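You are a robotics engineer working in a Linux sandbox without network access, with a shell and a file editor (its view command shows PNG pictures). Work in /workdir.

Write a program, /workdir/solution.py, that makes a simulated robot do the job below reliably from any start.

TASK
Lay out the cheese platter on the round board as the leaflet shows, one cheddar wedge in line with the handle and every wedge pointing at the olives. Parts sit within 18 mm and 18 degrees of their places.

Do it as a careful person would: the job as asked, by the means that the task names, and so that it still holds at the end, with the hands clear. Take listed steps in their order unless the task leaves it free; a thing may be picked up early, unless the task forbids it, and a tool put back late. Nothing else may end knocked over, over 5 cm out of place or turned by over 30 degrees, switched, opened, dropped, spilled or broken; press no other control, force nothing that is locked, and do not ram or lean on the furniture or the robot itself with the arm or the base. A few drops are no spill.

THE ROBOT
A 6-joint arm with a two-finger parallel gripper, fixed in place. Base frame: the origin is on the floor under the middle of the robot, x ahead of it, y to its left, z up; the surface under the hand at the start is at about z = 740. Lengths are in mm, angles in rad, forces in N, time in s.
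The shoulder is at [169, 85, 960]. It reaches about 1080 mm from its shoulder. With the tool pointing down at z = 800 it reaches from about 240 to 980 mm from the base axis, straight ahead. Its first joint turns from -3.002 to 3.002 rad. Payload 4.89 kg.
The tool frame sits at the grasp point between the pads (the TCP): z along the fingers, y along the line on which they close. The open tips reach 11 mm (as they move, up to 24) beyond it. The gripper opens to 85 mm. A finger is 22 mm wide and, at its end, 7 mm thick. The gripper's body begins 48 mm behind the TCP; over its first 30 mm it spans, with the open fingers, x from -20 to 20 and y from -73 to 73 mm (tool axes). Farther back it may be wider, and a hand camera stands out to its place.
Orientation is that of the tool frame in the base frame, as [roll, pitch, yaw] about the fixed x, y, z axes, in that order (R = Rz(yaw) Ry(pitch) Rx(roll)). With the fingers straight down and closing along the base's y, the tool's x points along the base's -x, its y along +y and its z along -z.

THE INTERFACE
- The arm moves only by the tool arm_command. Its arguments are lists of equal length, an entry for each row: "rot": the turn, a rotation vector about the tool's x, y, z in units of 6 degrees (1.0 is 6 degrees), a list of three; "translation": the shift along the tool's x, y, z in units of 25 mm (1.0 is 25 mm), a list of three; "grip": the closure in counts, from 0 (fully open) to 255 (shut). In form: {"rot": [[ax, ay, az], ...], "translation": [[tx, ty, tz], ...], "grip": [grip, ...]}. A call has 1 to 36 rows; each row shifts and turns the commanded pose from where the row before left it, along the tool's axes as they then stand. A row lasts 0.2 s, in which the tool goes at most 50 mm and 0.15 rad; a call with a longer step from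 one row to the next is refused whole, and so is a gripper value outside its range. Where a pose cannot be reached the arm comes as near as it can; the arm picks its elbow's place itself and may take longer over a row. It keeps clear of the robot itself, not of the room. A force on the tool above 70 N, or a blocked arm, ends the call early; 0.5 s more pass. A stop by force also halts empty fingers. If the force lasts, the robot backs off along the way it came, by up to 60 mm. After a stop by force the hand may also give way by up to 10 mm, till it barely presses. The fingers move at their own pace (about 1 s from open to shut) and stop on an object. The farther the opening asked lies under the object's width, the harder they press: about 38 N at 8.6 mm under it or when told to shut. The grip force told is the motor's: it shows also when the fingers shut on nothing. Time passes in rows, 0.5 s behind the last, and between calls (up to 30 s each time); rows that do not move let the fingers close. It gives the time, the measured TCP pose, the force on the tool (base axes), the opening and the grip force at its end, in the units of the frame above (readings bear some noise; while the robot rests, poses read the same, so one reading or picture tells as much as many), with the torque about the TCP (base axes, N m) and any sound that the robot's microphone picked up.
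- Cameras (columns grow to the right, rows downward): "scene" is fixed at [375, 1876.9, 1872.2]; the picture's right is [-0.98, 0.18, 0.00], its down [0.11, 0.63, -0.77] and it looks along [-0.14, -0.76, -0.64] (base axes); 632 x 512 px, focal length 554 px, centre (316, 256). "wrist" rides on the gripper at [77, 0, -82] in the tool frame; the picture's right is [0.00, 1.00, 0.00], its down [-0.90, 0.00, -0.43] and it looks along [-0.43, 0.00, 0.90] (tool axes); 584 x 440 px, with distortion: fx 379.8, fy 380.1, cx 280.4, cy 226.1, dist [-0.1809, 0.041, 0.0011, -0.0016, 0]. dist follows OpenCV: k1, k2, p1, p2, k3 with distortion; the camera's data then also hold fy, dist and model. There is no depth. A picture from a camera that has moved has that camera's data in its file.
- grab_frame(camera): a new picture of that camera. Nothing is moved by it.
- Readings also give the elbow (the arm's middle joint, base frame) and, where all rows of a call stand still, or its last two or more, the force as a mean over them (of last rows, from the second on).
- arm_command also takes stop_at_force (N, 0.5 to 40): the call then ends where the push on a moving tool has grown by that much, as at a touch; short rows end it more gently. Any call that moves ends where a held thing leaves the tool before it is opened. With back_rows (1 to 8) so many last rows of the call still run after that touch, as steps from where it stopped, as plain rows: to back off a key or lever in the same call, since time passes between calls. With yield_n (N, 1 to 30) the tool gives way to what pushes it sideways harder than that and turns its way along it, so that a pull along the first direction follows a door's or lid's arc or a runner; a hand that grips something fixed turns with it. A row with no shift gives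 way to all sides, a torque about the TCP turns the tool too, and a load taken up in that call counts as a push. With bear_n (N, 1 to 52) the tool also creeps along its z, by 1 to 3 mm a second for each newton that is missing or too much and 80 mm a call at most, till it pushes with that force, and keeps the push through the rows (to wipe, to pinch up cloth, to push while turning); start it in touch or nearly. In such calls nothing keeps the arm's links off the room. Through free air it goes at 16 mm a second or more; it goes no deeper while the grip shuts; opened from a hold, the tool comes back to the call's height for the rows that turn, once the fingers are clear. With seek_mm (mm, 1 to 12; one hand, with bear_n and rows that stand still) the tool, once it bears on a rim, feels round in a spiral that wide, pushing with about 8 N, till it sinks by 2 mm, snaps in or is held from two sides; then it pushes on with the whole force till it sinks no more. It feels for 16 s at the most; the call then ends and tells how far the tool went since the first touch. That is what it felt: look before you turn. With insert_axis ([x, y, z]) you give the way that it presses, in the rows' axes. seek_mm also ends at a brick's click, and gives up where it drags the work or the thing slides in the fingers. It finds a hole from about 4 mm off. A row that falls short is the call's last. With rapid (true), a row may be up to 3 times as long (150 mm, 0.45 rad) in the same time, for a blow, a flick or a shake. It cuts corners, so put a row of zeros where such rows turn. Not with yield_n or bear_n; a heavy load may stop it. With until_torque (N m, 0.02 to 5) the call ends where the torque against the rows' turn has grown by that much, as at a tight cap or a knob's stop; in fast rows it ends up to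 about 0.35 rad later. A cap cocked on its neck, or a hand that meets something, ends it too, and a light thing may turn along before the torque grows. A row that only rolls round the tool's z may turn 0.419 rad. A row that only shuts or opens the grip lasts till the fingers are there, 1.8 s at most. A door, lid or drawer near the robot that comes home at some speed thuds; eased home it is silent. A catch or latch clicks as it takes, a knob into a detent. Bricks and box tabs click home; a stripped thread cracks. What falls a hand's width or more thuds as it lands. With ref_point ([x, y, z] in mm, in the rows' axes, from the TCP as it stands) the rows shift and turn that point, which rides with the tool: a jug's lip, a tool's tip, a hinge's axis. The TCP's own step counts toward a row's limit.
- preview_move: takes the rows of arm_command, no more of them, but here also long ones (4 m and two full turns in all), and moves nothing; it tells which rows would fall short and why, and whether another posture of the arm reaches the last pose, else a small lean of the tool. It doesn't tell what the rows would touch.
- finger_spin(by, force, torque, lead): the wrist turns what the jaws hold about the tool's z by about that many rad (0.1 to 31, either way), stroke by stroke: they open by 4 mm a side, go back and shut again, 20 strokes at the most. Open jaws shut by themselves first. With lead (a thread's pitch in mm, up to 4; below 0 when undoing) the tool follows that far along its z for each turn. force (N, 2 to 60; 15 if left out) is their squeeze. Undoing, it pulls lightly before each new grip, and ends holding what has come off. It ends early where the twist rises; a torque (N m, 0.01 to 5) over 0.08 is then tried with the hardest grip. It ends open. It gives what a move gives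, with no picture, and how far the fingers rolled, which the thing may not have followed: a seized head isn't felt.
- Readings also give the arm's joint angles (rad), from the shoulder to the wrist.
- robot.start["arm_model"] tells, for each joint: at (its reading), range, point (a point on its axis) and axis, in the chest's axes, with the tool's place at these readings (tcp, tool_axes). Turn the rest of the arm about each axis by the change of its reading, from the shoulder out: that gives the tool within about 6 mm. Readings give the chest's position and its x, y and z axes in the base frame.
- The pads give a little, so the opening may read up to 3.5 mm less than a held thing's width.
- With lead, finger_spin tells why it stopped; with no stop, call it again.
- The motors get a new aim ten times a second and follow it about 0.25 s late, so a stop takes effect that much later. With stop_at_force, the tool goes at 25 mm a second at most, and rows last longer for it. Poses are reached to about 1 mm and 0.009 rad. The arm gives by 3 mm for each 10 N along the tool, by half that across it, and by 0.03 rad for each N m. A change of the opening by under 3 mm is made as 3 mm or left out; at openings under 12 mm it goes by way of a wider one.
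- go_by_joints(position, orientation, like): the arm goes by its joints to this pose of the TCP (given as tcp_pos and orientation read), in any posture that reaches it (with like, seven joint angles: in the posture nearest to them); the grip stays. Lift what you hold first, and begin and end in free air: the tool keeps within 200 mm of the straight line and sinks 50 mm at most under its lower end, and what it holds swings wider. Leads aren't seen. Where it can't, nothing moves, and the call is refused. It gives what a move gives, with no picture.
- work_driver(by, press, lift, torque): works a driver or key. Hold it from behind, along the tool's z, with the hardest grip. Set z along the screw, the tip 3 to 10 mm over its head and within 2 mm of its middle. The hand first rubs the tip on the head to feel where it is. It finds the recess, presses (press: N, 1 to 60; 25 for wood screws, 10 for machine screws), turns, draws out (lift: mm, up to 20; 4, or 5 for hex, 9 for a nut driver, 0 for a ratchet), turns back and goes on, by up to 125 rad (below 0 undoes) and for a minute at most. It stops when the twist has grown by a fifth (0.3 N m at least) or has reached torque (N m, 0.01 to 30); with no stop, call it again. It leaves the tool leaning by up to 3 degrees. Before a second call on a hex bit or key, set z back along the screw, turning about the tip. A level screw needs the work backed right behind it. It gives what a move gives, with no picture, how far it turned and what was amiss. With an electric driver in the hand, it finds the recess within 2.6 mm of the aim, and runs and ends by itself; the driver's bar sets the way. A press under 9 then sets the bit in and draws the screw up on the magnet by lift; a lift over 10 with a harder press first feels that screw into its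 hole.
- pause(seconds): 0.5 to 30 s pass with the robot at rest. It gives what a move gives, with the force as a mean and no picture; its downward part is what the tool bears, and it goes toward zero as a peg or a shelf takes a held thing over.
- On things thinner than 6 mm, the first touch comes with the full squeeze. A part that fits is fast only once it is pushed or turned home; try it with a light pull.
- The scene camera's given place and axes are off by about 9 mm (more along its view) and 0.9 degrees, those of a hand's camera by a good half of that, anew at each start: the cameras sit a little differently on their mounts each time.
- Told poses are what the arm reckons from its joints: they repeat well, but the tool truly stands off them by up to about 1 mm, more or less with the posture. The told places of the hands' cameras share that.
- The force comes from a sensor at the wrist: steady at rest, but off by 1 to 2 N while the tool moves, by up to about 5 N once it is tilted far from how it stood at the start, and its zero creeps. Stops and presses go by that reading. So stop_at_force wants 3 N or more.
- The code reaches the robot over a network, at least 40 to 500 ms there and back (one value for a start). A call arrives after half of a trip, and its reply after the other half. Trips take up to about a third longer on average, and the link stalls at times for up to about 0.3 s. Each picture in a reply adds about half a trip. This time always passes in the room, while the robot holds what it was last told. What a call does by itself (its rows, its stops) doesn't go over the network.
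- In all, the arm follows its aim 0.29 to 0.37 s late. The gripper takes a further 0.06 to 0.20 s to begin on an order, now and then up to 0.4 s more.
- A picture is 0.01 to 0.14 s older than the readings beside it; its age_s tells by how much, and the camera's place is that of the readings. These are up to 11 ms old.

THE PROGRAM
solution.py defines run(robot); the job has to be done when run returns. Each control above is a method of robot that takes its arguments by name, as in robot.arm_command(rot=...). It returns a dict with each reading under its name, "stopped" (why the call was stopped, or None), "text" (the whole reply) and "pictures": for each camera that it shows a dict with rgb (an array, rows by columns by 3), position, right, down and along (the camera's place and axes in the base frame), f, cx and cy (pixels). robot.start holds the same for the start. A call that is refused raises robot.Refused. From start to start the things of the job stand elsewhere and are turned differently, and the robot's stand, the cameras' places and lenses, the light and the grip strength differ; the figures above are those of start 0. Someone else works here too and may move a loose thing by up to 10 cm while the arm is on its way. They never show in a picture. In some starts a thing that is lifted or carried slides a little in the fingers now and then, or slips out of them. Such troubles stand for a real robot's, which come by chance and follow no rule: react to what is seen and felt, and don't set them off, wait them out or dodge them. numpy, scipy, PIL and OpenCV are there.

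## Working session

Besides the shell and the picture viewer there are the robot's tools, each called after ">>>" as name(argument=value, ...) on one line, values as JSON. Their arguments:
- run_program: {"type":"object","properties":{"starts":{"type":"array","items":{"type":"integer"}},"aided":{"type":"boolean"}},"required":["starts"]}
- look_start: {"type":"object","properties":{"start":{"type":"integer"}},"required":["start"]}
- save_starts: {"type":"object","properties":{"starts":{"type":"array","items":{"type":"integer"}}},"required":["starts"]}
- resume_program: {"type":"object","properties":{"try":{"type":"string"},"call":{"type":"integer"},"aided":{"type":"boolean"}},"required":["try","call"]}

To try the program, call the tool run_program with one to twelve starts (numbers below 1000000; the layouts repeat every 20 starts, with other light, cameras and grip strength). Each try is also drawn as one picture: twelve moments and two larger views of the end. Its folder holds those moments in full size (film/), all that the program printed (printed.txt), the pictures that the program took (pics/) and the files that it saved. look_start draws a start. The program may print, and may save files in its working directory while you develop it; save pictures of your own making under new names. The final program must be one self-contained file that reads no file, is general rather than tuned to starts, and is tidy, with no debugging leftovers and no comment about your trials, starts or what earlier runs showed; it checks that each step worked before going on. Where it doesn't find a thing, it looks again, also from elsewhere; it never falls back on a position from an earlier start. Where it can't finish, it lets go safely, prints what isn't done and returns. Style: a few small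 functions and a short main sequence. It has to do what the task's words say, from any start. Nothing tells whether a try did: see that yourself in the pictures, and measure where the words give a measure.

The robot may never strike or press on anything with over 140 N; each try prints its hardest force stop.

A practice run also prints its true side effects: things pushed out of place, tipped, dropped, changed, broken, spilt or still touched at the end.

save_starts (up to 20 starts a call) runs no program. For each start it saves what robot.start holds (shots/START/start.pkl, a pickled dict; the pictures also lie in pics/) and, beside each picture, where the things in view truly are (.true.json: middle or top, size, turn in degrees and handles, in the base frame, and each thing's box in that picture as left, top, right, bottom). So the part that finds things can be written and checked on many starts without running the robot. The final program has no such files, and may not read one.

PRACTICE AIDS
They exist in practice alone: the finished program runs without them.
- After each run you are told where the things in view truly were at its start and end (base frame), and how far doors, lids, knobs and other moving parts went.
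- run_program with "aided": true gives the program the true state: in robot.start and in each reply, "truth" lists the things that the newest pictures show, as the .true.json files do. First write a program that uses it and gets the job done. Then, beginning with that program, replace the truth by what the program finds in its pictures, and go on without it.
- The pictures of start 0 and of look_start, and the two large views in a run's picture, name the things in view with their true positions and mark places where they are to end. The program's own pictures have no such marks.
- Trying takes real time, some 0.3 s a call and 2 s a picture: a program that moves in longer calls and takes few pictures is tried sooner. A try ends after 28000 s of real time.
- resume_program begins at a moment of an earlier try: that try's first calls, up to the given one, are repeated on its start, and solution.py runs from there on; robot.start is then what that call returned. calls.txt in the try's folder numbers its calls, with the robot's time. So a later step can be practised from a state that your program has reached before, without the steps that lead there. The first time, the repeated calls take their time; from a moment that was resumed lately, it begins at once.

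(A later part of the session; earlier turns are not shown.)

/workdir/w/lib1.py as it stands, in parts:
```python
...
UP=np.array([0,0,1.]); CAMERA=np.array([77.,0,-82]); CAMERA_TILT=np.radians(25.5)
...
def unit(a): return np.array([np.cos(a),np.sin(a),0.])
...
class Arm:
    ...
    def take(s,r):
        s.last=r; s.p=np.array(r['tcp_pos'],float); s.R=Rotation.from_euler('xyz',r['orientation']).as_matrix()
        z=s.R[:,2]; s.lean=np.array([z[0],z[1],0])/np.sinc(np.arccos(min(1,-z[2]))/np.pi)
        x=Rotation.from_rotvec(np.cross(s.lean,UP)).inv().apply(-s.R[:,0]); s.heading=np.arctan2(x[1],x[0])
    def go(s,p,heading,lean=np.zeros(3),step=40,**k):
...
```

>>> run_program(starts=[4,6])

```text
start 4: the program ran to its end; ended at 335 s after 225 calls; force stops 0; side effects: none; picture: runs/011_start4/film.png
truly, at the start (base frame, mm): round board middle [629.0, -205.0, 748.0], turned -135.0 degrees; small olive bowl middle [460.0, -481.0, 761.0], turned -134.0 degrees; thick cheddar wedge middle [948.0, 51.0, 754.0], turned -41.0 degrees; thick brie wedge middle [874.0, 115.0, 755.0], turned -38.0 degrees; cranberry cheese bar middle [803.0, 178.0, 753.0], turned -126.0 degrees; ham roll middle [353.0, -277.0, 753.0], turned -137.0 degrees; honey pot middle [467.0, -385.0, 758.0], turned -134.0 degrees; salami rose middle [407.0, -328.0, 756.0], turned -134.0 degrees; thick cheddar wedge middle [899.0, -5.0, 754.0], turned -37.0 degrees; thick brie wedge middle [826.0, 60.0, 755.0], turned -41.0 degrees; cranberry cheese bar middle [754.0, 122.0, 753.0], turned -130.0 degrees; ham roll middle [302.0, -331.0, 753.0], turned -134.0 degrees; almond pot middle [407.0, -431.0, 758.0], turned -134.0 degrees; salami rose middle [356.0,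 -382.0, 756.0], turned -84.0 degrees; thick cheddar wedge middle [851.0, -60.0, 754.0], turned -33.0 degrees; thick brie wedge middle [777.0, 4.0, 755.0], turned -44.0 degrees
truly, at the end (base frame, mm): round board middle [629.0, -205.0, 748.0], turned -135.0 degrees; small olive bowl middle [460.0, -481.0, 761.0], turned -134.0 degrees; thick cheddar wedge middle [948.0, 51.0, 754.0], turned -41.0 degrees; thick brie wedge middle [874.0, 115.0, 755.0], turned -38.0 degrees; cranberry cheese bar middle [803.0, 178.0, 753.0], turned -126.0 degrees; ham roll middle [353.0, -277.0, 753.0], turned -137.0 degrees; honey pot middle [467.0, -385.0, 758.0], turned -134.0 degrees; salami rose middle [407.0, -328.0, 756.0], turned -134.0 degrees; thick cheddar wedge middle [899.0, -5.0, 754.0], turned -37.0 degrees; thick brie wedge middle [826.0, 60.0, 755.0], turned -41.0 degrees; cranberry cheese bar middle [754.0, 122.0, 753.0], turned -130.0 degrees; ham roll middle [302.0, -331.0, 753.0], turned -134.0 degrees; almond pot middle [407.0, -431.0, 758.0], turned -134.0 degrees; salami rose middle [356.0, -382.0, 756.0], turned -84.0 degrees; thick cheddar wedge middle [851.0, -60.0, 754.0], turned -33.0 degrees; thick brie wedge middle [777.0, 4.0, 755.0], turned -44.0 degrees
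(0, 44) dt 14 15 16 15 15 15 15 17 15 15 15 16 17 15 15 15 15 15 15 15 15 18 15 15 15 | w 43.7 43.7 43.9 F 0.2
(1, 26) dt 15 15 16 15 15 16 15 15 15 15 15 15 15 15 13 16 15 15 13 15 15 15 15 15 16 | w 25.5 25.5 26.0 F 0.1
(2, 20.3) dt 14 17 13 13 13 13 13 13 13 13 13 15 13 13 15 12 13 13 13 13 13 15 13 13 13 | w 20.8 20.8 20.8 F 0.2
(3, 26.1) dt 13 13 13 13 13 13 13 13 13 13 13 13 14 13 13 13 14 13 14 13 13 13 13 13 13 | w 25.5 25.5 26.0 F 0.3
(4, 20.31) dt 13 13 13 13 13 13 13 13 13 13 16 13 13 13 13 13 13 13 13 13 13 13 14 13 13 | w 20.8 20.8 20.8 F 0.2
(5, 44.1) dt 15 15 15 15 15 15 15 17 15 14 15 15 15 15 15 15 15 15 14 15 19 15 15 16 14 | w 43.7 43.7 43.9 F 0.2
(6, 20.32) dt 15 15 15 15 15 15 14 17 16 16 15 15 15 15 16 16 16 15 16 15 15 15 15 15 15 | w 20.8 20.8 20.8 F 0.2
(7, 23.4) dt 17 17 17 17 17 17 17 17 18 17 18 17 17 17 17 17 17 17 17 11 17 18 17 17 17 | w 23.7 23.7 23.9 F 0.2
(8, 21.6) dt 17 18 17 18 17 17 18 18 17 17 17 17 17 11 17 17 17 17 17 11 17 17 17 17 17 | w 20.8 20.8 20.8 F 0.2

start 6: the program ran to its end; ended at 292 s after 225 calls; force stops 0; side effects: none; picture: runs/011_start6/film.png
truly, at the start (base frame, mm): round board middle [569.0, -193.0, 748.0], turned -135.0 degrees; small olive bowl middle [362.0, -483.0, 761.0], turned -134.0 degrees; thick cheddar wedge middle [882.0, 33.0, 754.0], turned -46.0 degrees; thick brie wedge middle [814.0, 104.0, 755.0], turned -43.0 degrees; cranberry cheese bar middle [748.0, 172.0, 753.0], turned -131.0 degrees; ham roll middle [258.0, -278.0, 753.0], turned -137.0 degrees; honey pot middle [371.0, -388.0, 758.0], turned -134.0 degrees; salami rose middle [311.0, -330.0, 756.0], turned -134.0 degrees; thick cheddar wedge middle [829.0, -18.0, 754.0], turned -42.0 degrees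; thick brie wedge middle [761.0, 53.0, 755.0], turned -46.0 degrees; cranberry cheese bar middle [695.0, 121.0, 753.0], turned -135.0 degrees; ham roll middle [207.0, -331.0, 753.0], turned -134.0 degrees; almond pot middle [310.0, -432.0, 758.0], turned -134.0 degrees; salami rose middle [260.0, -383.0, 756.0], turned -84.0 degrees; thick cheddar wedge middle [775.0, -69.0, 754.0], turned -38.0 degrees; thick brie wedge middle [707.0, 1.0, 755.0], turned -49.0 degrees
truly, at the end (base frame, mm): round board middle [569.0, -193.0, 748.0], turned -135.0 degrees; small olive bowl middle [362.0, -483.0, 761.0], turned -134.0 degrees; thick cheddar wedge middle [882.0, 33.0, 754.0], turned -46.0 degrees; thick brie wedge middle [814.0, 104.0, 755.0], turned -43.0 degrees; cranberry cheese bar middle [748.0, 172.0, 753.0], turned -131.0 degrees; ham roll middle [258.0, -278.0, 753.0], turned -137.0 degrees; honey pot middle [371.0, -388.0, 758.0], turned -134.0 degrees; salami rose middle [311.0, -330.0, 756.0], turned -134.0 degrees; thick cheddar wedge middle [829.0, -18.0, 754.0], turned -42.0 degrees; thick brie wedge middle [761.0, 53.0, 755.0], turned -46.0 degrees; cranberry cheese bar middle [695.0, 121.0, 753.0], turned -135.0 degrees; ham roll middle [207.0, -331.0, 753.0], turned -134.0 degrees; almond pot middle [310.0, -432.0, 758.0], turned -134.0 degrees; salami rose middle [260.0, -383.0, 756.0], turned -84.0 degrees; thick cheddar wedge middle [775.0, -69.0, 754.0], turned -38.0 degrees; thick brie wedge middle [707.0, 1.0, 755.0], turned -49.0 degrees
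(0, 44) dt 16 13 14 13 13 14 13 14 14 14 13 13 13 14 14 14 13 13 13 14 13 14 14 14 14 | w 43.9 44.5 44.5 F 0.2
(1, 26) dt 13 14 13 14 12 14 14 13 13 13 14 14 14 13 13 13 14 12 14 13 14 14 15 13 14 | w 26.0 26.5 26.5 F 0.2
(2, 20.3) dt 12 11 12 11 12 13 11 12 12 14 11 12 12 12 12 12 11 12 12 12 12 11 12 12 13 | w 20.0 20.3 20.3 F 0.2
(3, 26.1) dt 11 12 12 12 12 12 14 11 13 12 12 13 11 11 14 12 12 11 11 12 11 14 11 12 12 | w 26.0 26.5 26.5 F 0.2
(4, 20.31) dt 12 11 11 12 11 11 12 12 12 11 12 12 12 14 12 11 12 16 12 11 12 12 12 11 11 | w 20.0 20.3 20.3 F 0.2
(5, 44.1) dt 14 16 14 15 14 16 13 13 13 14 15 16 15 14 17 14 13 13 15 16 13 13 15 14 14 | w 43.9 44.5 44.5 F 0.2
(6, 20.32) dt 13 14 14 14 15 14 14 14 16 13 14 14 14 13 14 13 14 14 14 18 14 14 16 13 13 | w 20.0 20.3 20.3 F 0.2
(7, 23.4) dt 10 16 16 16 17 16 16 16 17 17 16 16 16 17 17 17 16 16 10 16 16 16 17 10 17 | w 23.1 23.1 23.7 F 0.2
(8, 21.6) dt 10 10 10 10 9 10 10 10 9 10 10 10 10 9 9 10 10 10 10 10 10 10 9 9 10 | w 23.1 23.1 23.7 F 0.2
```

```bash
cd /workdir; cat w/lib1.py > solution.py; cat >> solution.py <<'E'
def tip(w): return 24-13.3*((w-12)/73)**2
def counts(w): return int(np.clip(round((85-w)*3),0,255))
def run(robot):
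    a=Arm(robot); T=robot.start['truth']; rng=np.random.default_rng(1)
    def grip(w,n=1):
        a.g=counts(w); t=a.last['clock']
        a.take(robot.arm_command(rot=[[0,0,0]]*n,translation=[[0,0,0]]*n,grip=[a.g]*n)); return a.last['clock']-t,a.last['gripper_width'],a.last['grip_force']
    def thing(n,k=0):
        L=[t for t in T if n in t['name']]
        return L[k] if k<len(L) else dict(centre=2*np.array(L[1]['centre'])-L[0]['centre'],yaw=L[1]['yaw'])
    a.go(a.p*[1,1,0]+UP*1000,0)
    for n,k,w,x,off,turn in(('ham',0,22,20.4,0,0),('ham',1,22,20.4,2.5,0),('ham',2,52,50,0,-90),('brie',0,27.5,26,0,0),('brie',1,27.5,26,2.5,0)):
        t=thing(n,k); y=np.radians(t['yaw']+(0 if n in('cheddar','brie') else 90)+turn); p=np.array(t['centre']); p[2]=744+tip(w)+3
        a.g=counts(w+16); a.go(p+UP*70,y); a.go(p,y,step=10); log=[]; bad=0
        for i in range(24):
            if i: grip(w+rng.uniform(9,19))
            if off: a.go(p+unit(y+np.pi/2)*off*(i%2),y)
            s=grip(x); e=grip(x,3); log.append('%d:%.1f/%.1f'%(s[0]*10,e[1],e[2])+('(%.1f/%.0f)'%s[1:] if abs(s[1]-e[1])>.7 or s[2]>e[2]+3 else ''))
            bad=bad+1 if e[2]<.3 else 0
            if bad==3: break
        print(n,k,x,off,' '.join(log))
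        grip(w+14,1); a.go(p+UP*70,y)
E
```

```text
(no output)
```

>>> run_program(starts=[4,6,9], aided=true)

```text
start 4: the program ran to its end; ended at 576 s after 388 calls; force stops 0; side effects: rosette brie0 broken; rosette brie1 broken; picture: runs/012_start4/film.png
truly, at the start (base frame, mm): round board middle [629.0, -205.0, 748.0], turned -135.0 degrees; small olive bowl middle [460.0, -481.0, 761.0], turned -134.0 degrees; thick cheddar wedge middle [948.0, 51.0, 754.0], turned -41.0 degrees; thick brie wedge middle [874.0, 115.0, 755.0], turned -38.0 degrees; cranberry cheese bar middle [803.0, 178.0, 753.0], turned -126.0 degrees; ham roll middle [353.0, -277.0, 753.0], turned -137.0 degrees; honey pot middle [467.0, -385.0, 758.0], turned -134.0 degrees; salami rose middle [407.0, -328.0, 756.0], turned -134.0 degrees; thick cheddar wedge middle [899.0, -5.0, 754.0], turned -37.0 degrees; thick brie wedge middle [826.0, 60.0, 755.0], turned -41.0 degrees; cranberry cheese bar middle [754.0, 122.0, 753.0], turned -130.0 degrees; ham roll middle [302.0, -331.0, 753.0], turned -134.0 degrees; almond pot middle [407.0, -431.0, 758.0], turned -134.0 degrees; salami rose middle [356.0, -382.0, 756.0], turned -84.0 degrees; thick cheddar wedge middle [851.0, -60.0, 754.0], turned -33.0 degrees; thick brie wedge middle [777.0, 4.0, 755.0], turned -44.0 degrees
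truly, at the end (base frame, mm): round board middle [629.0, -205.0, 748.0], turned -135.0 degrees; small olive bowl middle [460.0, -481.0, 761.0], turned -134.0 degrees; thick cheddar wedge middle [948.0, 51.0, 754.0], turned -41.0 degrees; thick brie wedge middle [872.0, 116.0, 755.0], turned -38.0 degrees; cranberry cheese bar middle [803.0, 178.0, 753.0], turned -126.0 degrees; ham roll middle [353.0, -277.0, 753.0], turned -137.0 degrees; honey pot middle [467.0, -385.0, 758.0], turned -134.0 degrees; salami rose middle [407.0, -328.0, 756.0], turned -134.0 degrees; thick cheddar wedge middle [899.0, -5.0, 754.0], turned -37.0 degrees; thick brie wedge middle [822.0, 67.0, 755.0], turned -40.0 degrees; cranberry cheese bar middle [754.0, 122.0, 753.0], turned -130.0 degrees; ham roll middle [304.0, -330.0, 753.0], turned -134.0 degrees; almond pot middle [407.0, -431.0, 758.0], turned -134.0 degrees; salami rose middle [356.0, -382.0, 756.0], turned -84.0 degrees; thick cheddar wedge middle [851.0, -60.0, 754.0], turned -33.0 degrees; thick brie wedge middle [777.0, 4.0, 755.0], turned -44.0 degrees
ham 0 20.4 0 13:20.8/0.5 14:21.3/0.9 16:20.3/0.4 15:20.3/0.2 18:20.8/0.7 15:21.3/0.8 13:20.3/1.6 15:20.3/1.4 15:20.8/1.1 15:21.3/1.4 15:20.3/1.6 15:20.3/0.7 12:20.8/1.1 12:21.3/1.0 15:20.3/0.7 12:20.3/0.9 15:20.8/1.3 17:19.2/2.5 12:20.3/0.7 15:20.3/0.6 15:20.8/0.8 17:19.2/3.1 15:20.3/0.5 12:20.8/1.4
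ham 1 20.4 2.5 15:20.8/0.2 16:19.2/2.5 15:20.3/0.9 15:20.3/0.8 16:20.8/0.6 15:20.8/0.3 15:20.3/0.8 15:20.3/1.0 15:20.8/1.5 18:19.2/1.8 15:20.3/1.1 15:20.8/0.8 15:20.8/0.9 15:21.3/0.3 13:20.3/1.3 15:20.8/1.0 15:20.8/1.4 15:21.3/1.0 12:20.3/0.4 15:20.8/1.1 15:20.8/0.2 13:19.2/2.3 15:20.3/1.1 15:20.3/1.4
ham 2 50 0 16:49.1/1.5 13:48.9/1.8 15:49.9/0.9 15:50.4/1.8 17:49.1/0.9 15:50.4/1.1 16:48.9/1.5 15:50.4/1.1 15:50.4/1.0 16:48.9/1.8 13:49.9/1.3 15:48.9/1.0 15:50.4/1.0 16:48.4/0.7 16:49.1/1.0 19:51.2/1.4 13:50.4/1.1 13:49.1/1.1 20:50.7/1.2 13:49.9/1.0 13:49.1/1.4 15:50.4/1.2 17:48.9/1.1 17:48.9/1.5
brie 0 26 0 15:27.3/3.8 16:27.3/4.1 15:27.3/3.9 13:27.3/4.1 15:27.3/4.5 15:27.3/4.0 16:27.6/3.6 15:27.3/5.9 15:27.6/4.9 21:26.0/0.1(35.9/1) 15:26.0/0.2 16:26.0/0.1
brie 1 26 2.5 15:27.3/3.3 13:27.6/4.9 21:26.8/1.6(28.1/1) 14:26.8/2.5 13:26.8/2.5(25.2/30) 15:26.8/2.4 13:26.8/2.5(25.5/30) 15:26.8/2.6 20:26.8/2.7 21:26.8/3.1 15:26.8/3.1 15:27.3/2.6(26.5/18) 20:27.3/2.5 12:27.3/3.1 13:27.3/4.6 15:27.3/4.1 12:27.6/4.7 15:27.3/6.2 15:27.6/4.4 17:27.3/6.7 13:28.1/5.8 24:28.1/5.4 22:28.1/8.5 23:28.1/8.1

start 6: the program ran to its end; ended at 413 s after 291 calls; force stops 0; side effects: none; picture: runs/012_start6/film.png
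truly, at the start (base frame, mm): round board middle [569.0, -193.0, 748.0], turned -135.0 degrees; small olive bowl middle [362.0, -483.0, 761.0], turned -134.0 degrees; thick cheddar wedge middle [882.0, 33.0, 754.0], turned -46.0 degrees; thick brie wedge middle [814.0, 104.0, 755.0], turned -43.0 degrees; cranberry cheese bar middle [748.0, 172.0, 753.0], turned -131.0 degrees; ham roll middle [258.0, -278.0, 753.0], turned -137.0 degrees; honey pot middle [371.0, -388.0, 758.0], turned -134.0 degrees; salami rose middle [311.0, -330.0, 756.0], turned -134.0 degrees; thick cheddar wedge middle [829.0, -18.0, 754.0], turned -42.0 degrees; thick brie wedge middle [761.0, 53.0, 755.0], turned -46.0 degrees; cranberry cheese bar middle [695.0, 121.0, 753.0], turned -135.0 degrees; ham roll middle [207.0, -331.0, 753.0], turned -134.0 degrees; almond pot middle [310.0, -432.0, 758.0], turned -134.0 degrees; salami rose middle [260.0, -383.0, 756.0], turned -84.0 degrees; thick cheddar wedge middle [775.0, -69.0, 754.0], turned -38.0 degrees; thick brie wedge middle [707.0, 1.0, 755.0], turned -49.0 degrees
truly, at the end (base frame, mm): round board middle [569.0, -193.0, 748.0], turned -135.0 degrees; thick cheddar wedge middle [882.0, 33.0, 754.0], turned -46.0 degrees; thick brie wedge middle [812.0, 106.0, 755.0], turned -44.0 degrees; cranberry cheese bar middle [748.0, 172.0, 753.0], turned -131.0 degrees; ham roll middle [258.0, -278.0, 753.0], turned -137.0 degrees; honey pot middle [371.0, -388.0, 758.0], turned -134.0 degrees; salami rose middle [311.0, -330.0, 756.0], turned -134.0 degrees; thick cheddar wedge middle [828.0, -18.0, 754.0], turned -42.0 degrees; thick brie wedge middle [755.0, 60.0, 755.0], turned -42.0 degrees; cranberry cheese bar middle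 [695.0, 121.0, 753.0], turned -135.0 degrees; ham roll middle [206.0, -331.0, 753.0], turned -134.0 degrees; almond pot middle [310.0, -432.0, 758.0], turned -134.0 degrees; salami rose middle [260.0, -383.0, 756.0], turned -84.0 degrees; thick cheddar wedge middle [775.0, -69.0, 754.0], turned -38.0 degrees; thick brie wedge middle [707.0, 1.0, 755.0], turned -49.0 degrees; cranberry cheese bar middle [641.0, 70.0, 753.0], turned -139.0 degrees
ham 0 20.4 0 12:20.3/1.3 20:20.3/0.5 20:20.8/0.1 14:20.0/0.2 13:20.0/0.1
ham 1 20.4 2.5 13:20.3/0.7 13:20.8/1.0 17:20.8/0.1(23.7/1) 12:20.8/0.1 11:20.8/0.1
ham 2 50 0 12:49.9/0.9 14:50.4/1.1 18:50.7/0.7 14:50.4/1.4 17:50.7/0.6 18:51.2/1.3 14:50.7/1.6 14:50.4/0.3 12:50.7/1.2 12:50.4/1.6 20:50.7/1.1 13:50.4/0.7 20:50.7/1.3 16:49.7/1.5 16:49.7/1.2 19:51.2/1.5 14:50.7/1.1 13:50.4/1.2 13:51.2/1.1 14:50.7/1.8 17:50.7/0.6 15:50.7/1.2 18:50.7/0.0 14:50.4/1.4
brie 0 26 0 14:28.1/2.3 12:27.6/4.2 13:28.1/2.9 14:28.1/3.5 19:28.1/4.2 13:28.1/3.1 11:28.1/3.9 13:28.1/3.4 11:28.1/4.0 10:28.3/4.0 13:28.3/4.6 13:28.3/4.7 11:28.3/4.6 15:28.9/3.9 13:28.9/4.1 13:28.3/3.4 21:28.3/5.3 13:28.9/4.4 20:28.9/5.0 20:28.9/5.1 11:28.9/5.0 20:28.9/5.6 20:29.1/5.2 20:29.1/5.8
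brie 1 26 2.5 13:27.3/2.8 13:28.1/3.0 11:27.6/4.8 14:28.3/3.5 13:28.3/4.2 20:28.9/5.2 20:28.9/5.3 11:29.1/5.9 13:29.1/6.2 13:29.6/7.0 21:29.6/7.9 20:29.9/7.6 20:29.9/7.3 20:29.9/9.4 20:30.4/9.0 20:30.7/10.9 21:30.4/9.7 11:30.7/9.9 20:30.7/10.0 20:31.2/10.8 18:31.2/11.7 14:31.7/11.5 20:31.7/12.2 14:32.0/13.6

start 9: the program ran to its end; ended at 608 s after 424 calls; force stops 0; side effects: rosette brie0 broken; picture: runs/012_start9/film.png
truly, at the start (base frame, mm): round board middle [629.0, -134.0, 748.0], turned -135.0 degrees; small olive bowl middle [444.0, -400.0, 761.0], turned -130.0 degrees; thick cheddar wedge middle [955.0, 126.0, 754.0], turned -35.0 degrees; thick brie wedge middle [876.0, 183.0, 755.0], turned -32.0 degrees; cranberry cheese bar middle [798.0, 238.0, 753.0], turned -120.0 degrees; ham roll middle [326.0, -202.0, 753.0], turned -133.0 degrees; honey pot middle [445.0, -304.0, 758.0], turned -130.0 degrees; salami rose middle [382.0, -250.0, 756.0], turned -130.0 degrees; thick cheddar wedge middle [913.0, 66.0, 754.0], turned -31.0 degrees; thick brie wedge middle [833.0, 123.0, 755.0], turned -35.0 degrees; cranberry cheese bar middle [755.0, 178.0, 753.0], turned -124.0 degrees; ham roll middle [278.0, -258.0, 753.0], turned -130.0 degrees; almond pot middle [388.0, -352.0, 758.0], turned -130.0 degrees; salami rose middle [334.0, -306.0, 756.0], turned -80.0 degrees; thick cheddar wedge middle [870.0, 6.0, 754.0], turned -27.0 degrees; thick brie wedge middle [790.0, 63.0, 755.0], turned -38.0 degrees
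truly, at the end (base frame, mm): round board middle [629.0, -134.0, 748.0], turned -135.0 degrees; small olive bowl middle [444.0, -400.0, 761.0], turned -130.0 degrees; thick cheddar wedge middle [955.0, 126.0, 754.0], turned -35.0 degrees; thick brie wedge middle [874.0, 185.0, 755.0], turned -34.0 degrees; cranberry cheese bar middle [798.0, 238.0, 753.0], turned -120.0 degrees; ham roll middle [326.0, -202.0, 753.0], turned -133.0 degrees; honey pot middle [445.0, -304.0, 758.0], turned -130.0 degrees; salami rose middle [382.0, -250.0, 756.0], turned -130.0 degrees; thick cheddar wedge middle [912.0, 66.0, 754.0], turned -31.0 degrees; thick brie wedge middle [831.0, 128.0, 755.0], turned -35.0 degrees; cranberry cheese bar middle [755.0, 178.0, 753.0], turned -124.0 degrees; ham roll middle [280.0, -257.0, 753.0], turned -130.0 degrees; almond pot middle [388.0, -352.0, 758.0], turned -130.0 degrees; salami rose middle [334.0, -306.0, 756.0], turned -80.0 degrees; thick cheddar wedge middle [870.0, 6.0, 754.0], turned -27.0 degrees; thick brie wedge middle [790.0, 63.0, 755.0], turned -38.0 degrees
ham 0 20.4 0 12:20.4/1.1 15:20.8/0.6 15:20.8/0.8 11:21.2/0.1 17:20.4/1.1 13:20.4/1.2 15:20.8/1.1 13:21.2/0.7 15:20.4/1.1 13:20.8/1.1 13:20.8/1.1 12:20.4/1.4 15:20.4/1.0 15:20.8/1.1 15:20.8/0.4 15:20.4/1.1 13:20.4/0.8 15:19.2/2.0 14:20.4/1.0 15:20.4/0.4 14:20.8/0.8 15:20.8/0.8 14:20.4/1.0 14:20.4/0.1
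ham 1 20.4 2.5 15:20.8/0.4 15:20.8/1.1 15:20.4/1.3 14:20.4/1.8 14:20.8/1.0 15:19.2/2.8 14:20.4/0.6 15:20.4/1.0 15:20.8/0.8 13:21.2/0.2 15:20.4/1.5 15:20.4/1.2 14:20.8/1.1 14:21.2/1.0 11:20.4/1.3 14:20.4/1.4 14:20.8/0.6 15:19.2/3.0 15:20.4/1.3 15:20.8/1.1 15:20.8/0.9 15:20.4/1.3 15:20.4/0.9 14:20.8/1.2
ham 2 50 0 14:50.0/1.0 15:50.4/1.1 13:49.2/1.6 15:50.4/1.2 13:50.4/1.6 15:49.2/1.7 18:50.8/1.4 15:50.0/0.8 13:50.4/1.1 16:48.8/1.7 15:50.4/0.9 15:50.8/1.1 15:48.8/1.6 13:50.4/1.3 15:50.8/1.8 15:49.2/2.0 15:50.4/1.7 16:48.4/1.8 16:48.8/1.9 15:50.4/0.8 12:50.4/0.7 15:49.2/1.1 13:50.4/1.6 15:48.8/1.1
brie 0 26 0 13:27.2/4.2 15:27.6/4.3 12:27.6/4.0 13:27.6/4.0 15:27.6/4.2 11:27.6/3.7 25:27.6/4.9 13:27.6/4.4 25:27.2/3.7 13:27.2/4.1 15:27.2/3.5 13:27.6/4.0 15:27.6/4.3 13:27.6/3.8 15:27.6/3.9 14:27.6/3.7 15:27.6/4.0 20:26.4/1.1(34.0/0) 14:26.8/0.8 15:26.8/0.6 12:26.4/2.5 15:26.8/1.2 14:26.8/0.5 13:26.4/2.2
brie 1 26 2.5 18:27.2/1.5(26.0/34) 15:27.2/3.4 15:26.8/2.9 23:26.8/0.9 13:27.2/3.7 14:26.8/2.6 20:27.2/3.3(30.0/1) 15:26.8/3.5 22:27.6/3.5 15:27.2/3.4 15:27.2/4.1 15:27.2/3.1 15:27.2/3.8 14:28.0/6.0 18:27.2/4.7 15:27.6/4.8 15:28.0/4.9 15:28.0/8.0 15:28.0/4.9 21:28.0/8.9 13:28.0/8.8 12:28.0/5.2 12:28.4/7.7 11:28.0/7.6
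```

```bash
cd /workdir; python3 - <<'E'
s=open('solution.py').read()
i=s.index("    for n,k,w,x,off,turn in")
s=s[:i]+'''    for n,k,w,x,off,turn in(('ham',0,52,49.7,1.5,90),('ham',1,52,48.7,1.5,-90),('ham',2,52,47,1.5,-90),('brie',0,27.5,2.7,1,0),('brie',1,27.5,3.5,1,0),('brie',2,27.5,4.5,1,0)):
        t=thing(n,k); y=np.radians(t['yaw']+(0 if n in('cheddar','brie') else 90)+turn); p=np.array(t['centre']); p[2]=744+tip(w)+3
        a.g=counts(w+14); a.go(p+UP*70,y); a.go(p,y,step=10); log=[]; bad=0; cur=w
        for i in range(22):
            a.g=counts(w+rng.uniform(9,15))
            if i: grip(85-a.g/3); a.go(p+unit(y+np.pi/2)*off*(i%2),y+0.04*(i%2))
            ask=x if n=='ham' else cur-x
            s=grip(ask); e=grip(ask,2); log.append('%.0f'%e[2]+('*' if s[0]>1.9 else '')+('(%.1f/%.0f)'%s[1:] if s[1]<ask-1.5 or s[2]>e[2]+3 else ''))
            if n=='brie': p=p-unit(y)*(e[1]+e[2]/12-27.7)
            bad=bad+1 if e[2]<.3 else 0
            if bad==3: break
        print(n,k,x,e[1],' '.join(log))
        grip(w+12,1); a.go(p+UP*70,y)
'''
open('solution.py','w').write(s)
E
```

```text
(no output)
```

>>> run_program(starts=[4,6,9,33], aided=true)

```text
start 4: the program ran to its end; ended at 788 s after 541 calls; force stops 0; side effects: none; picture: runs/013_start4/film.png
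truly, at the start (base frame, mm): round board middle [629.0, -205.0, 748.0], turned -135.0 degrees; small olive bowl middle [460.0, -481.0, 761.0], turned -134.0 degrees; thick cheddar wedge middle [948.0, 51.0, 754.0], turned -41.0 degrees; thick brie wedge middle [874.0, 115.0, 755.0], turned -38.0 degrees; cranberry cheese bar middle [803.0, 178.0, 753.0], turned -126.0 degrees; ham roll middle [353.0, -277.0, 753.0], turned -137.0 degrees; honey pot middle [467.0, -385.0, 758.0], turned -134.0 degrees; salami rose middle [407.0, -328.0, 756.0], turned -134.0 degrees; thick cheddar wedge middle [899.0, -5.0, 754.0], turned -37.0 degrees; thick brie wedge middle [826.0, 60.0, 755.0], turned -41.0 degrees; cranberry cheese bar middle [754.0, 122.0, 753.0], turned -130.0 degrees; ham roll middle [302.0, -331.0, 753.0], turned -134.0 degrees; almond pot middle [407.0, -431.0, 758.0], turned -134.0 degrees; salami rose middle [356.0, -382.0, 756.0], turned -84.0 degrees; thick cheddar wedge middle [851.0, -60.0, 754.0], turned -33.0 degrees; thick brie wedge middle [777.0, 4.0, 755.0], turned -44.0 degrees
truly, at the end (base frame, mm): round board middle [629.0, -205.0, 748.0], turned -135.0 degrees; small olive bowl middle [460.0, -481.0, 761.0], turned -134.0 degrees; thick cheddar wedge middle [948.0, 51.0, 754.0], turned -41.0 degrees; thick brie wedge middle [873.0, 119.0, 755.0], turned -42.0 degrees; cranberry cheese bar middle [803.0, 178.0, 753.0], turned -126.0 degrees; ham roll middle [348.0, -280.0, 753.0], turned -135.0 degrees; honey pot middle [467.0, -385.0, 758.0], turned -134.0 degrees; salami rose middle [407.0, -328.0, 756.0], turned -134.0 degrees; thick cheddar wedge middle [899.0, -5.0, 754.0], turned -37.0 degrees; thick brie wedge middle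 [823.0, 67.0, 755.0], turned -48.0 degrees; cranberry cheese bar middle [754.0, 122.0, 753.0], turned -130.0 degrees; ham roll middle [309.0, -325.0, 753.0], turned -132.0 degrees; almond pot middle [407.0, -431.0, 758.0], turned -134.0 degrees; salami rose middle [356.0, -382.0, 756.0], turned -84.0 degrees; thick cheddar wedge middle [851.0, -60.0, 754.0], turned -33.0 degrees; thick brie wedge middle [775.0, 7.0, 755.0], turned -43.0 degrees
ham 0 49.7 49.1 2 2 1 1* 1 1 1 1 1 1 1 1 1 1 1 1* 1 1 1 2 1 1
ham 1 48.7 48.9 2 2 1 2 2 1 1 2 1 1 2 1 2 2 2 2 2 2 2 1 2 1
ham 2 47 47.6 2 3* 2 2 3 3(45.2/3) 3(45.2/3) 3 3(44.7/4) 2 2 1 2 2(45.2/3) 2 1 3(45.2/3) 1 2(45.2/2) 2 1* 1
brie 0 2.7 26.8 10* 9 7 12* 10 8* 11 9* 9 10 10 8* 13* 13* 9* 9 9* 8* 11* 10* 12* 7
brie 1 3.5 27.3 10 15 14 13* 12* 16* 12* 12* 16* 11* 12* 15 14 13 15* 12* 12* 13* 12* 11* 13 14*
brie 2 4.5 26.5 16* 18* 15* 15* 13* 16* 14* 16* 16* 16 17* 17* 14* 15* 17* 16* 17* 15* 16* 15* 14* 16*

start 6: the program ran to its end; ended at 712 s after 541 calls; force stops 0; side effects: none; picture: runs/013_start6/film.png
truly, at the start (base frame, mm): round board middle [569.0, -193.0, 748.0], turned -135.0 degrees; small olive bowl middle [362.0, -483.0, 761.0], turned -134.0 degrees; thick cheddar wedge middle [882.0, 33.0, 754.0], turned -46.0 degrees; thick brie wedge middle [814.0, 104.0, 755.0], turned -43.0 degrees; cranberry cheese bar middle [748.0, 172.0, 753.0], turned -131.0 degrees; ham roll middle [258.0, -278.0, 753.0], turned -137.0 degrees; honey pot middle [371.0, -388.0, 758.0], turned -134.0 degrees; salami rose middle [311.0, -330.0, 756.0], turned -134.0 degrees; thick cheddar wedge middle [829.0, -18.0, 754.0], turned -42.0 degrees; thick brie wedge middle [761.0, 53.0, 755.0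], turned -46.0 degrees; cranberry cheese bar middle [695.0, 121.0, 753.0], turned -135.0 degrees; ham roll middle [207.0, -331.0, 753.0], turned -134.0 degrees; almond pot middle [310.0, -432.0, 758.0], turned -134.0 degrees; salami rose middle [260.0, -383.0, 756.0], turned -84.0 degrees; thick cheddar wedge middle [775.0, -69.0, 754.0], turned -38.0 degrees; thick brie wedge middle [707.0, 1.0, 755.0], turned -49.0 degrees
truly, at the end (base frame, mm): round board middle [569.0, -193.0, 748.0], turned -135.0 degrees; small olive bowl middle [362.0, -483.0, 761.0], turned -134.0 degrees; thick cheddar wedge middle [882.0, 33.0, 754.0], turned -46.0 degrees; thick brie wedge middle [815.0, 106.0, 755.0], turned -44.0 degrees; cranberry cheese bar middle [748.0, 172.0, 753.0], turned -131.0 degrees; ham roll middle [252.0, -282.0, 753.0], turned -136.0 degrees; honey pot middle [371.0, -388.0, 758.0], turned -134.0 degrees; salami rose middle [311.0, -330.0, 756.0], turned -134.0 degrees; thick cheddar wedge middle [828.0, -18.0, 754.0], turned -42.0 degrees; thick brie wedge middle [760.0, 57.0, 755.0], turned -45.0 degrees; cranberry cheese bar middle [695.0, 121.0, 753.0], turned -135.0 degrees; ham roll middle [212.0, -327.0, 753.0], turned -132.0 degrees; almond pot middle [310.0, -432.0, 758.0], turned -134.0 degrees; salami rose middle [260.0, -383.0, 756.0], turned -84.0 degrees; thick cheddar wedge middle [775.0, -69.0, 754.0], turned -38.0 degrees; thick brie wedge middle [708.0, 4.0, 755.0], turned -53.0 degrees
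ham 0 49.7 49.9 2 1 1 1 1 1* 1 1 1 0* 0 1* 1 2 1* 1 1 1 1* 1 1 1
ham 1 48.7 49.1 1* 1* 1* 1* 2* 1* 2 1 1* 0* 1 1 1 1* 2 1* 1* 1* 1 1 1 2
ham 2 47 47.6 2 2 2* 2 1 2(41.6/8) 2 1 2* 2* 1* 1 2* 2* 1* 1 1* 1 1 1* 1 2*
brie 0 2.7 27.3 5* 5 4 4 5 4 4 5* 5 4 4 6 3 6 5 6 5 5* 5 4 5* 3
brie 1 3.5 27.6 6 6 5 8* 6 6 6 5 7* 7 5 7 7* 7 5 7* 7* 7 7 5 7* 7
brie 2 4.5 26.8 8* 8* 9* 8* 8* 9 10* 8* 8* 9* 9 8* 9 7* 9 8 9 8 8 9* 8* 9

start 9: the program ran to its end; ended at 746 s after 541 calls; force stops 0; side effects: none; picture: runs/013_start9/film.png
truly, at the start (base frame, mm): round board middle [629.0, -134.0, 748.0], turned -135.0 degrees; small olive bowl middle [444.0, -400.0, 761.0], turned -130.0 degrees; thick cheddar wedge middle [955.0, 126.0, 754.0], turned -35.0 degrees; thick brie wedge middle [876.0, 183.0, 755.0], turned -32.0 degrees; cranberry cheese bar middle [798.0, 238.0, 753.0], turned -120.0 degrees; ham roll middle [326.0, -202.0, 753.0], turned -133.0 degrees; honey pot middle [445.0, -304.0, 758.0], turned -130.0 degrees; salami rose middle [382.0, -250.0, 756.0], turned -130.0 degrees; thick cheddar wedge middle [913.0, 66.0, 754.0], turned -31.0 degrees; thick brie wedge middle [833.0, 123.0, 755.0], turned -35.0 degrees; cranberry cheese bar middle [755.0, 178.0, 753.0], turned -124.0 degrees; ham roll middle [278.0, -258.0, 753.0], turned -130.0 degrees; almond pot middle [388.0, -352.0, 758.0], turned -130.0 degrees; salami rose middle [334.0, -306.0, 756.0], turned -80.0 degrees; thick cheddar wedge middle [870.0, 6.0, 754.0], turned -27.0 degrees; thick brie wedge middle [790.0, 63.0, 755.0], turned -38.0 degrees
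truly, at the end (base frame, mm): round board middle [629.0, -134.0, 748.0], turned -135.0 degrees; small olive bowl middle [444.0, -400.0, 761.0], turned -130.0 degrees; thick cheddar wedge middle [955.0, 126.0, 754.0], turned -35.0 degrees; thick brie wedge middle [875.0, 185.0, 755.0], turned -32.0 degrees; cranberry cheese bar middle [798.0, 238.0, 753.0], turned -120.0 degrees; ham roll middle [321.0, -205.0, 753.0], turned -131.0 degrees; honey pot middle [445.0, -304.0, 758.0], turned -130.0 degrees; salami rose middle [382.0, -250.0, 756.0], turned -130.0 degrees; thick cheddar wedge middle [912.0, 66.0, 754.0], turned -31.0 degrees; thick brie wedge middle [831.0, 129.0, 755.0], turned -41.0 degrees; cranberry cheese bar middle [755.0, 178.0, 753.0], turned -124.0 degrees; ham roll middle [283.0, -254.0, 753.0], turned -128.0 degrees; almond pot middle [388.0, -352.0, 758.0], turned -130.0 degrees; salami rose middle [334.0, -306.0, 756.0], turned -80.0 degrees; thick cheddar wedge middle [870.0, 6.0, 754.0], turned -27.0 degrees; thick brie wedge middle [790.0, 67.0, 755.0], turned -44.0 degrees
ham 0 49.7 48.8 2 1 1 2 1 1 1 1 1 1 1 1 1 1 0 1 1 1 2 1 1 2
ham 1 48.7 49.2 1 1 2 1 2 2 1 2* 1 2 2 1* 1 2 2 1 1 2 2 1* 1 1
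ham 2 47 47.6 2 2* 2* 2* 2 2 2* 1 2 2* 2* 2 2 1* 1 2 2*(49.2/8) 2* 2 1* 2 1*
SHORT [876. 183. 840.] 3.2 0.4 736 None 3, -0.01]
gripper_width: 41.6
grip_force: 0.1
joint angles: [0.058, 0.981, 0.0, 0.883, 1.862, 1.576, 0.62]
elbow: [411.9, 27.9, 1195.9]
joints allow a turn about the tool's z of: [2.443, -3.665]
chest position: [0.0, -0.1, 960.0]
chest axes: [[1.0, 0.0001, 0.0], [-0.0001, 1.0, 0.0], [0.0, 0.0, 1.0]]
brie 0 2.7 27.2 10* 7 6 11 6 13 6 9 7 11* 7 8* 5 9 7 8 7 6 10* 8 6 9
brie 1 3.5 27.2 11 10* 10* 13 11 13 10* 9 10 13* 11* 11* 11 14* 10 14* 13* 14* 10* 10* 13* 10*
brie 2 4.5 26.8 14* 14 16 14* 12 14 16 18 11* 13* 14 16 15* 14* 17 13* 14 16 15 14* 14* 14*

start 33: the program ran to its end; ended at 670 s after 541 calls; force stops 0; side effects: none; picture: runs/013_start33/film.png
truly, at the start (base frame, mm): round board middle [594.0, -169.0, 748.0], turned -135.0 degrees; small olive bowl middle [398.0, -448.0, 761.0], turned -133.0 degrees; thick cheddar wedge middle [915.0, 92.0, 754.0], turned -42.0 degrees; thick brie wedge middle [842.0, 158.0, 755.0], turned -39.0 degrees; cranberry cheese bar middle [772.0, 222.0, 753.0], turned -127.0 degrees; ham roll middle [290.0, -244.0, 753.0], turned -136.0 degrees; honey pot middle [404.0, -352.0, 758.0], turned -133.0 degrees; salami rose middle [344.0, -295.0, 756.0], turned -133.0 degrees; thick cheddar wedge middle [865.0, 37.0, 754.0], turned -38.0 degrees; thick brie wedge middle [792.0, 103.0, 755.0], turned -42.0 degrees; cranberry cheese bar middle [722.0, 167.0, 753.0], turned -131.0 degrees; ham roll middle [239.0, -298.0, 753.0], turned -133.0 degrees; almond pot middle [345.0, -398.0, 758.0], turned -133.0 degrees; salami rose middle [293.0, -349.0, 756.0], turned -83.0 degrees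; thick cheddar wedge middle [815.0, -18.0, 754.0], turned -34.0 degrees; thick brie wedge middle [743.0, 48.0, 755.0], turned -45.0 degrees
truly, at the end (base frame, mm): round board middle [594.0, -169.0, 748.0], turned -135.0 degrees; small olive bowl middle [398.0, -448.0, 761.0], turned -133.0 degrees; thick cheddar wedge middle [915.0, 92.0, 754.0], turned -42.0 degrees; thick brie wedge middle [842.0, 161.0, 755.0], turned -39.0 degrees; cranberry cheese bar middle [772.0, 222.0, 753.0], turned -127.0 degrees; ham roll middle [283.0, -249.0, 753.0], turned -135.0 degrees; honey pot middle [404.0, -352.0, 758.0], turned -133.0 degrees; salami rose middle [344.0, -295.0, 756.0], turned -133.0 degrees; thick cheddar wedge middle [865.0, 37.0, 754.0], turned -38.0 degrees; thick brie wedge middle [789.0, 108.0, 755.0], turned -42.0 degrees; cranberry cheese bar middle [722.0, 167.0, 753.0], turned -131.0 degrees; ham roll middle [245.0, -293.0, 753.0], turned -131.0 degrees; almond pot middle [345.0, -398.0, 758.0], turned -133.0 degrees; salami rose middle [293.0, -349.0, 756.0], turned -83.0 degrees; thick cheddar wedge middle [815.0, -18.0, 754.0], turned -34.0 degrees; thick brie wedge middle [742.0, 53.0, 755.0], turned -47.0 degrees
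ham 0 49.7 50.2 2 1 1 1 1 2 1 1 2(47.9/1) 1 1 1 1 1* 0 1 1* 1 1 1 2 1
ham 1 48.7 47.2 2 1* 1 0 1 1 1 2* 1 0 1* 1 2 1* 1 2 1 1 1 1 1* 2
ham 2 47 47.5 2 2 2 2 1 2 2 3 2* 2*(48.8/6) 1* 1 2* 2 2*(49.5/9) 2 1 1 1 2 1* 1
brie 0 2.7 27.1 5 6 6 6 8 8 7 9 6 7 9 8 7 7 8 10 6 7 10 6 9 7
brie 1 3.5 26.7 7 10* 7 9 10* 11 10* 11* 9 9 9 11* 10 7 10* 10 10* 13 10 7 11* 10*
brie 2 4.5 27.1 11* 13 12 14* 11 12 14 11* 13 10 15 12 12 12 12 11* 12 14 13 11* 13 13
```

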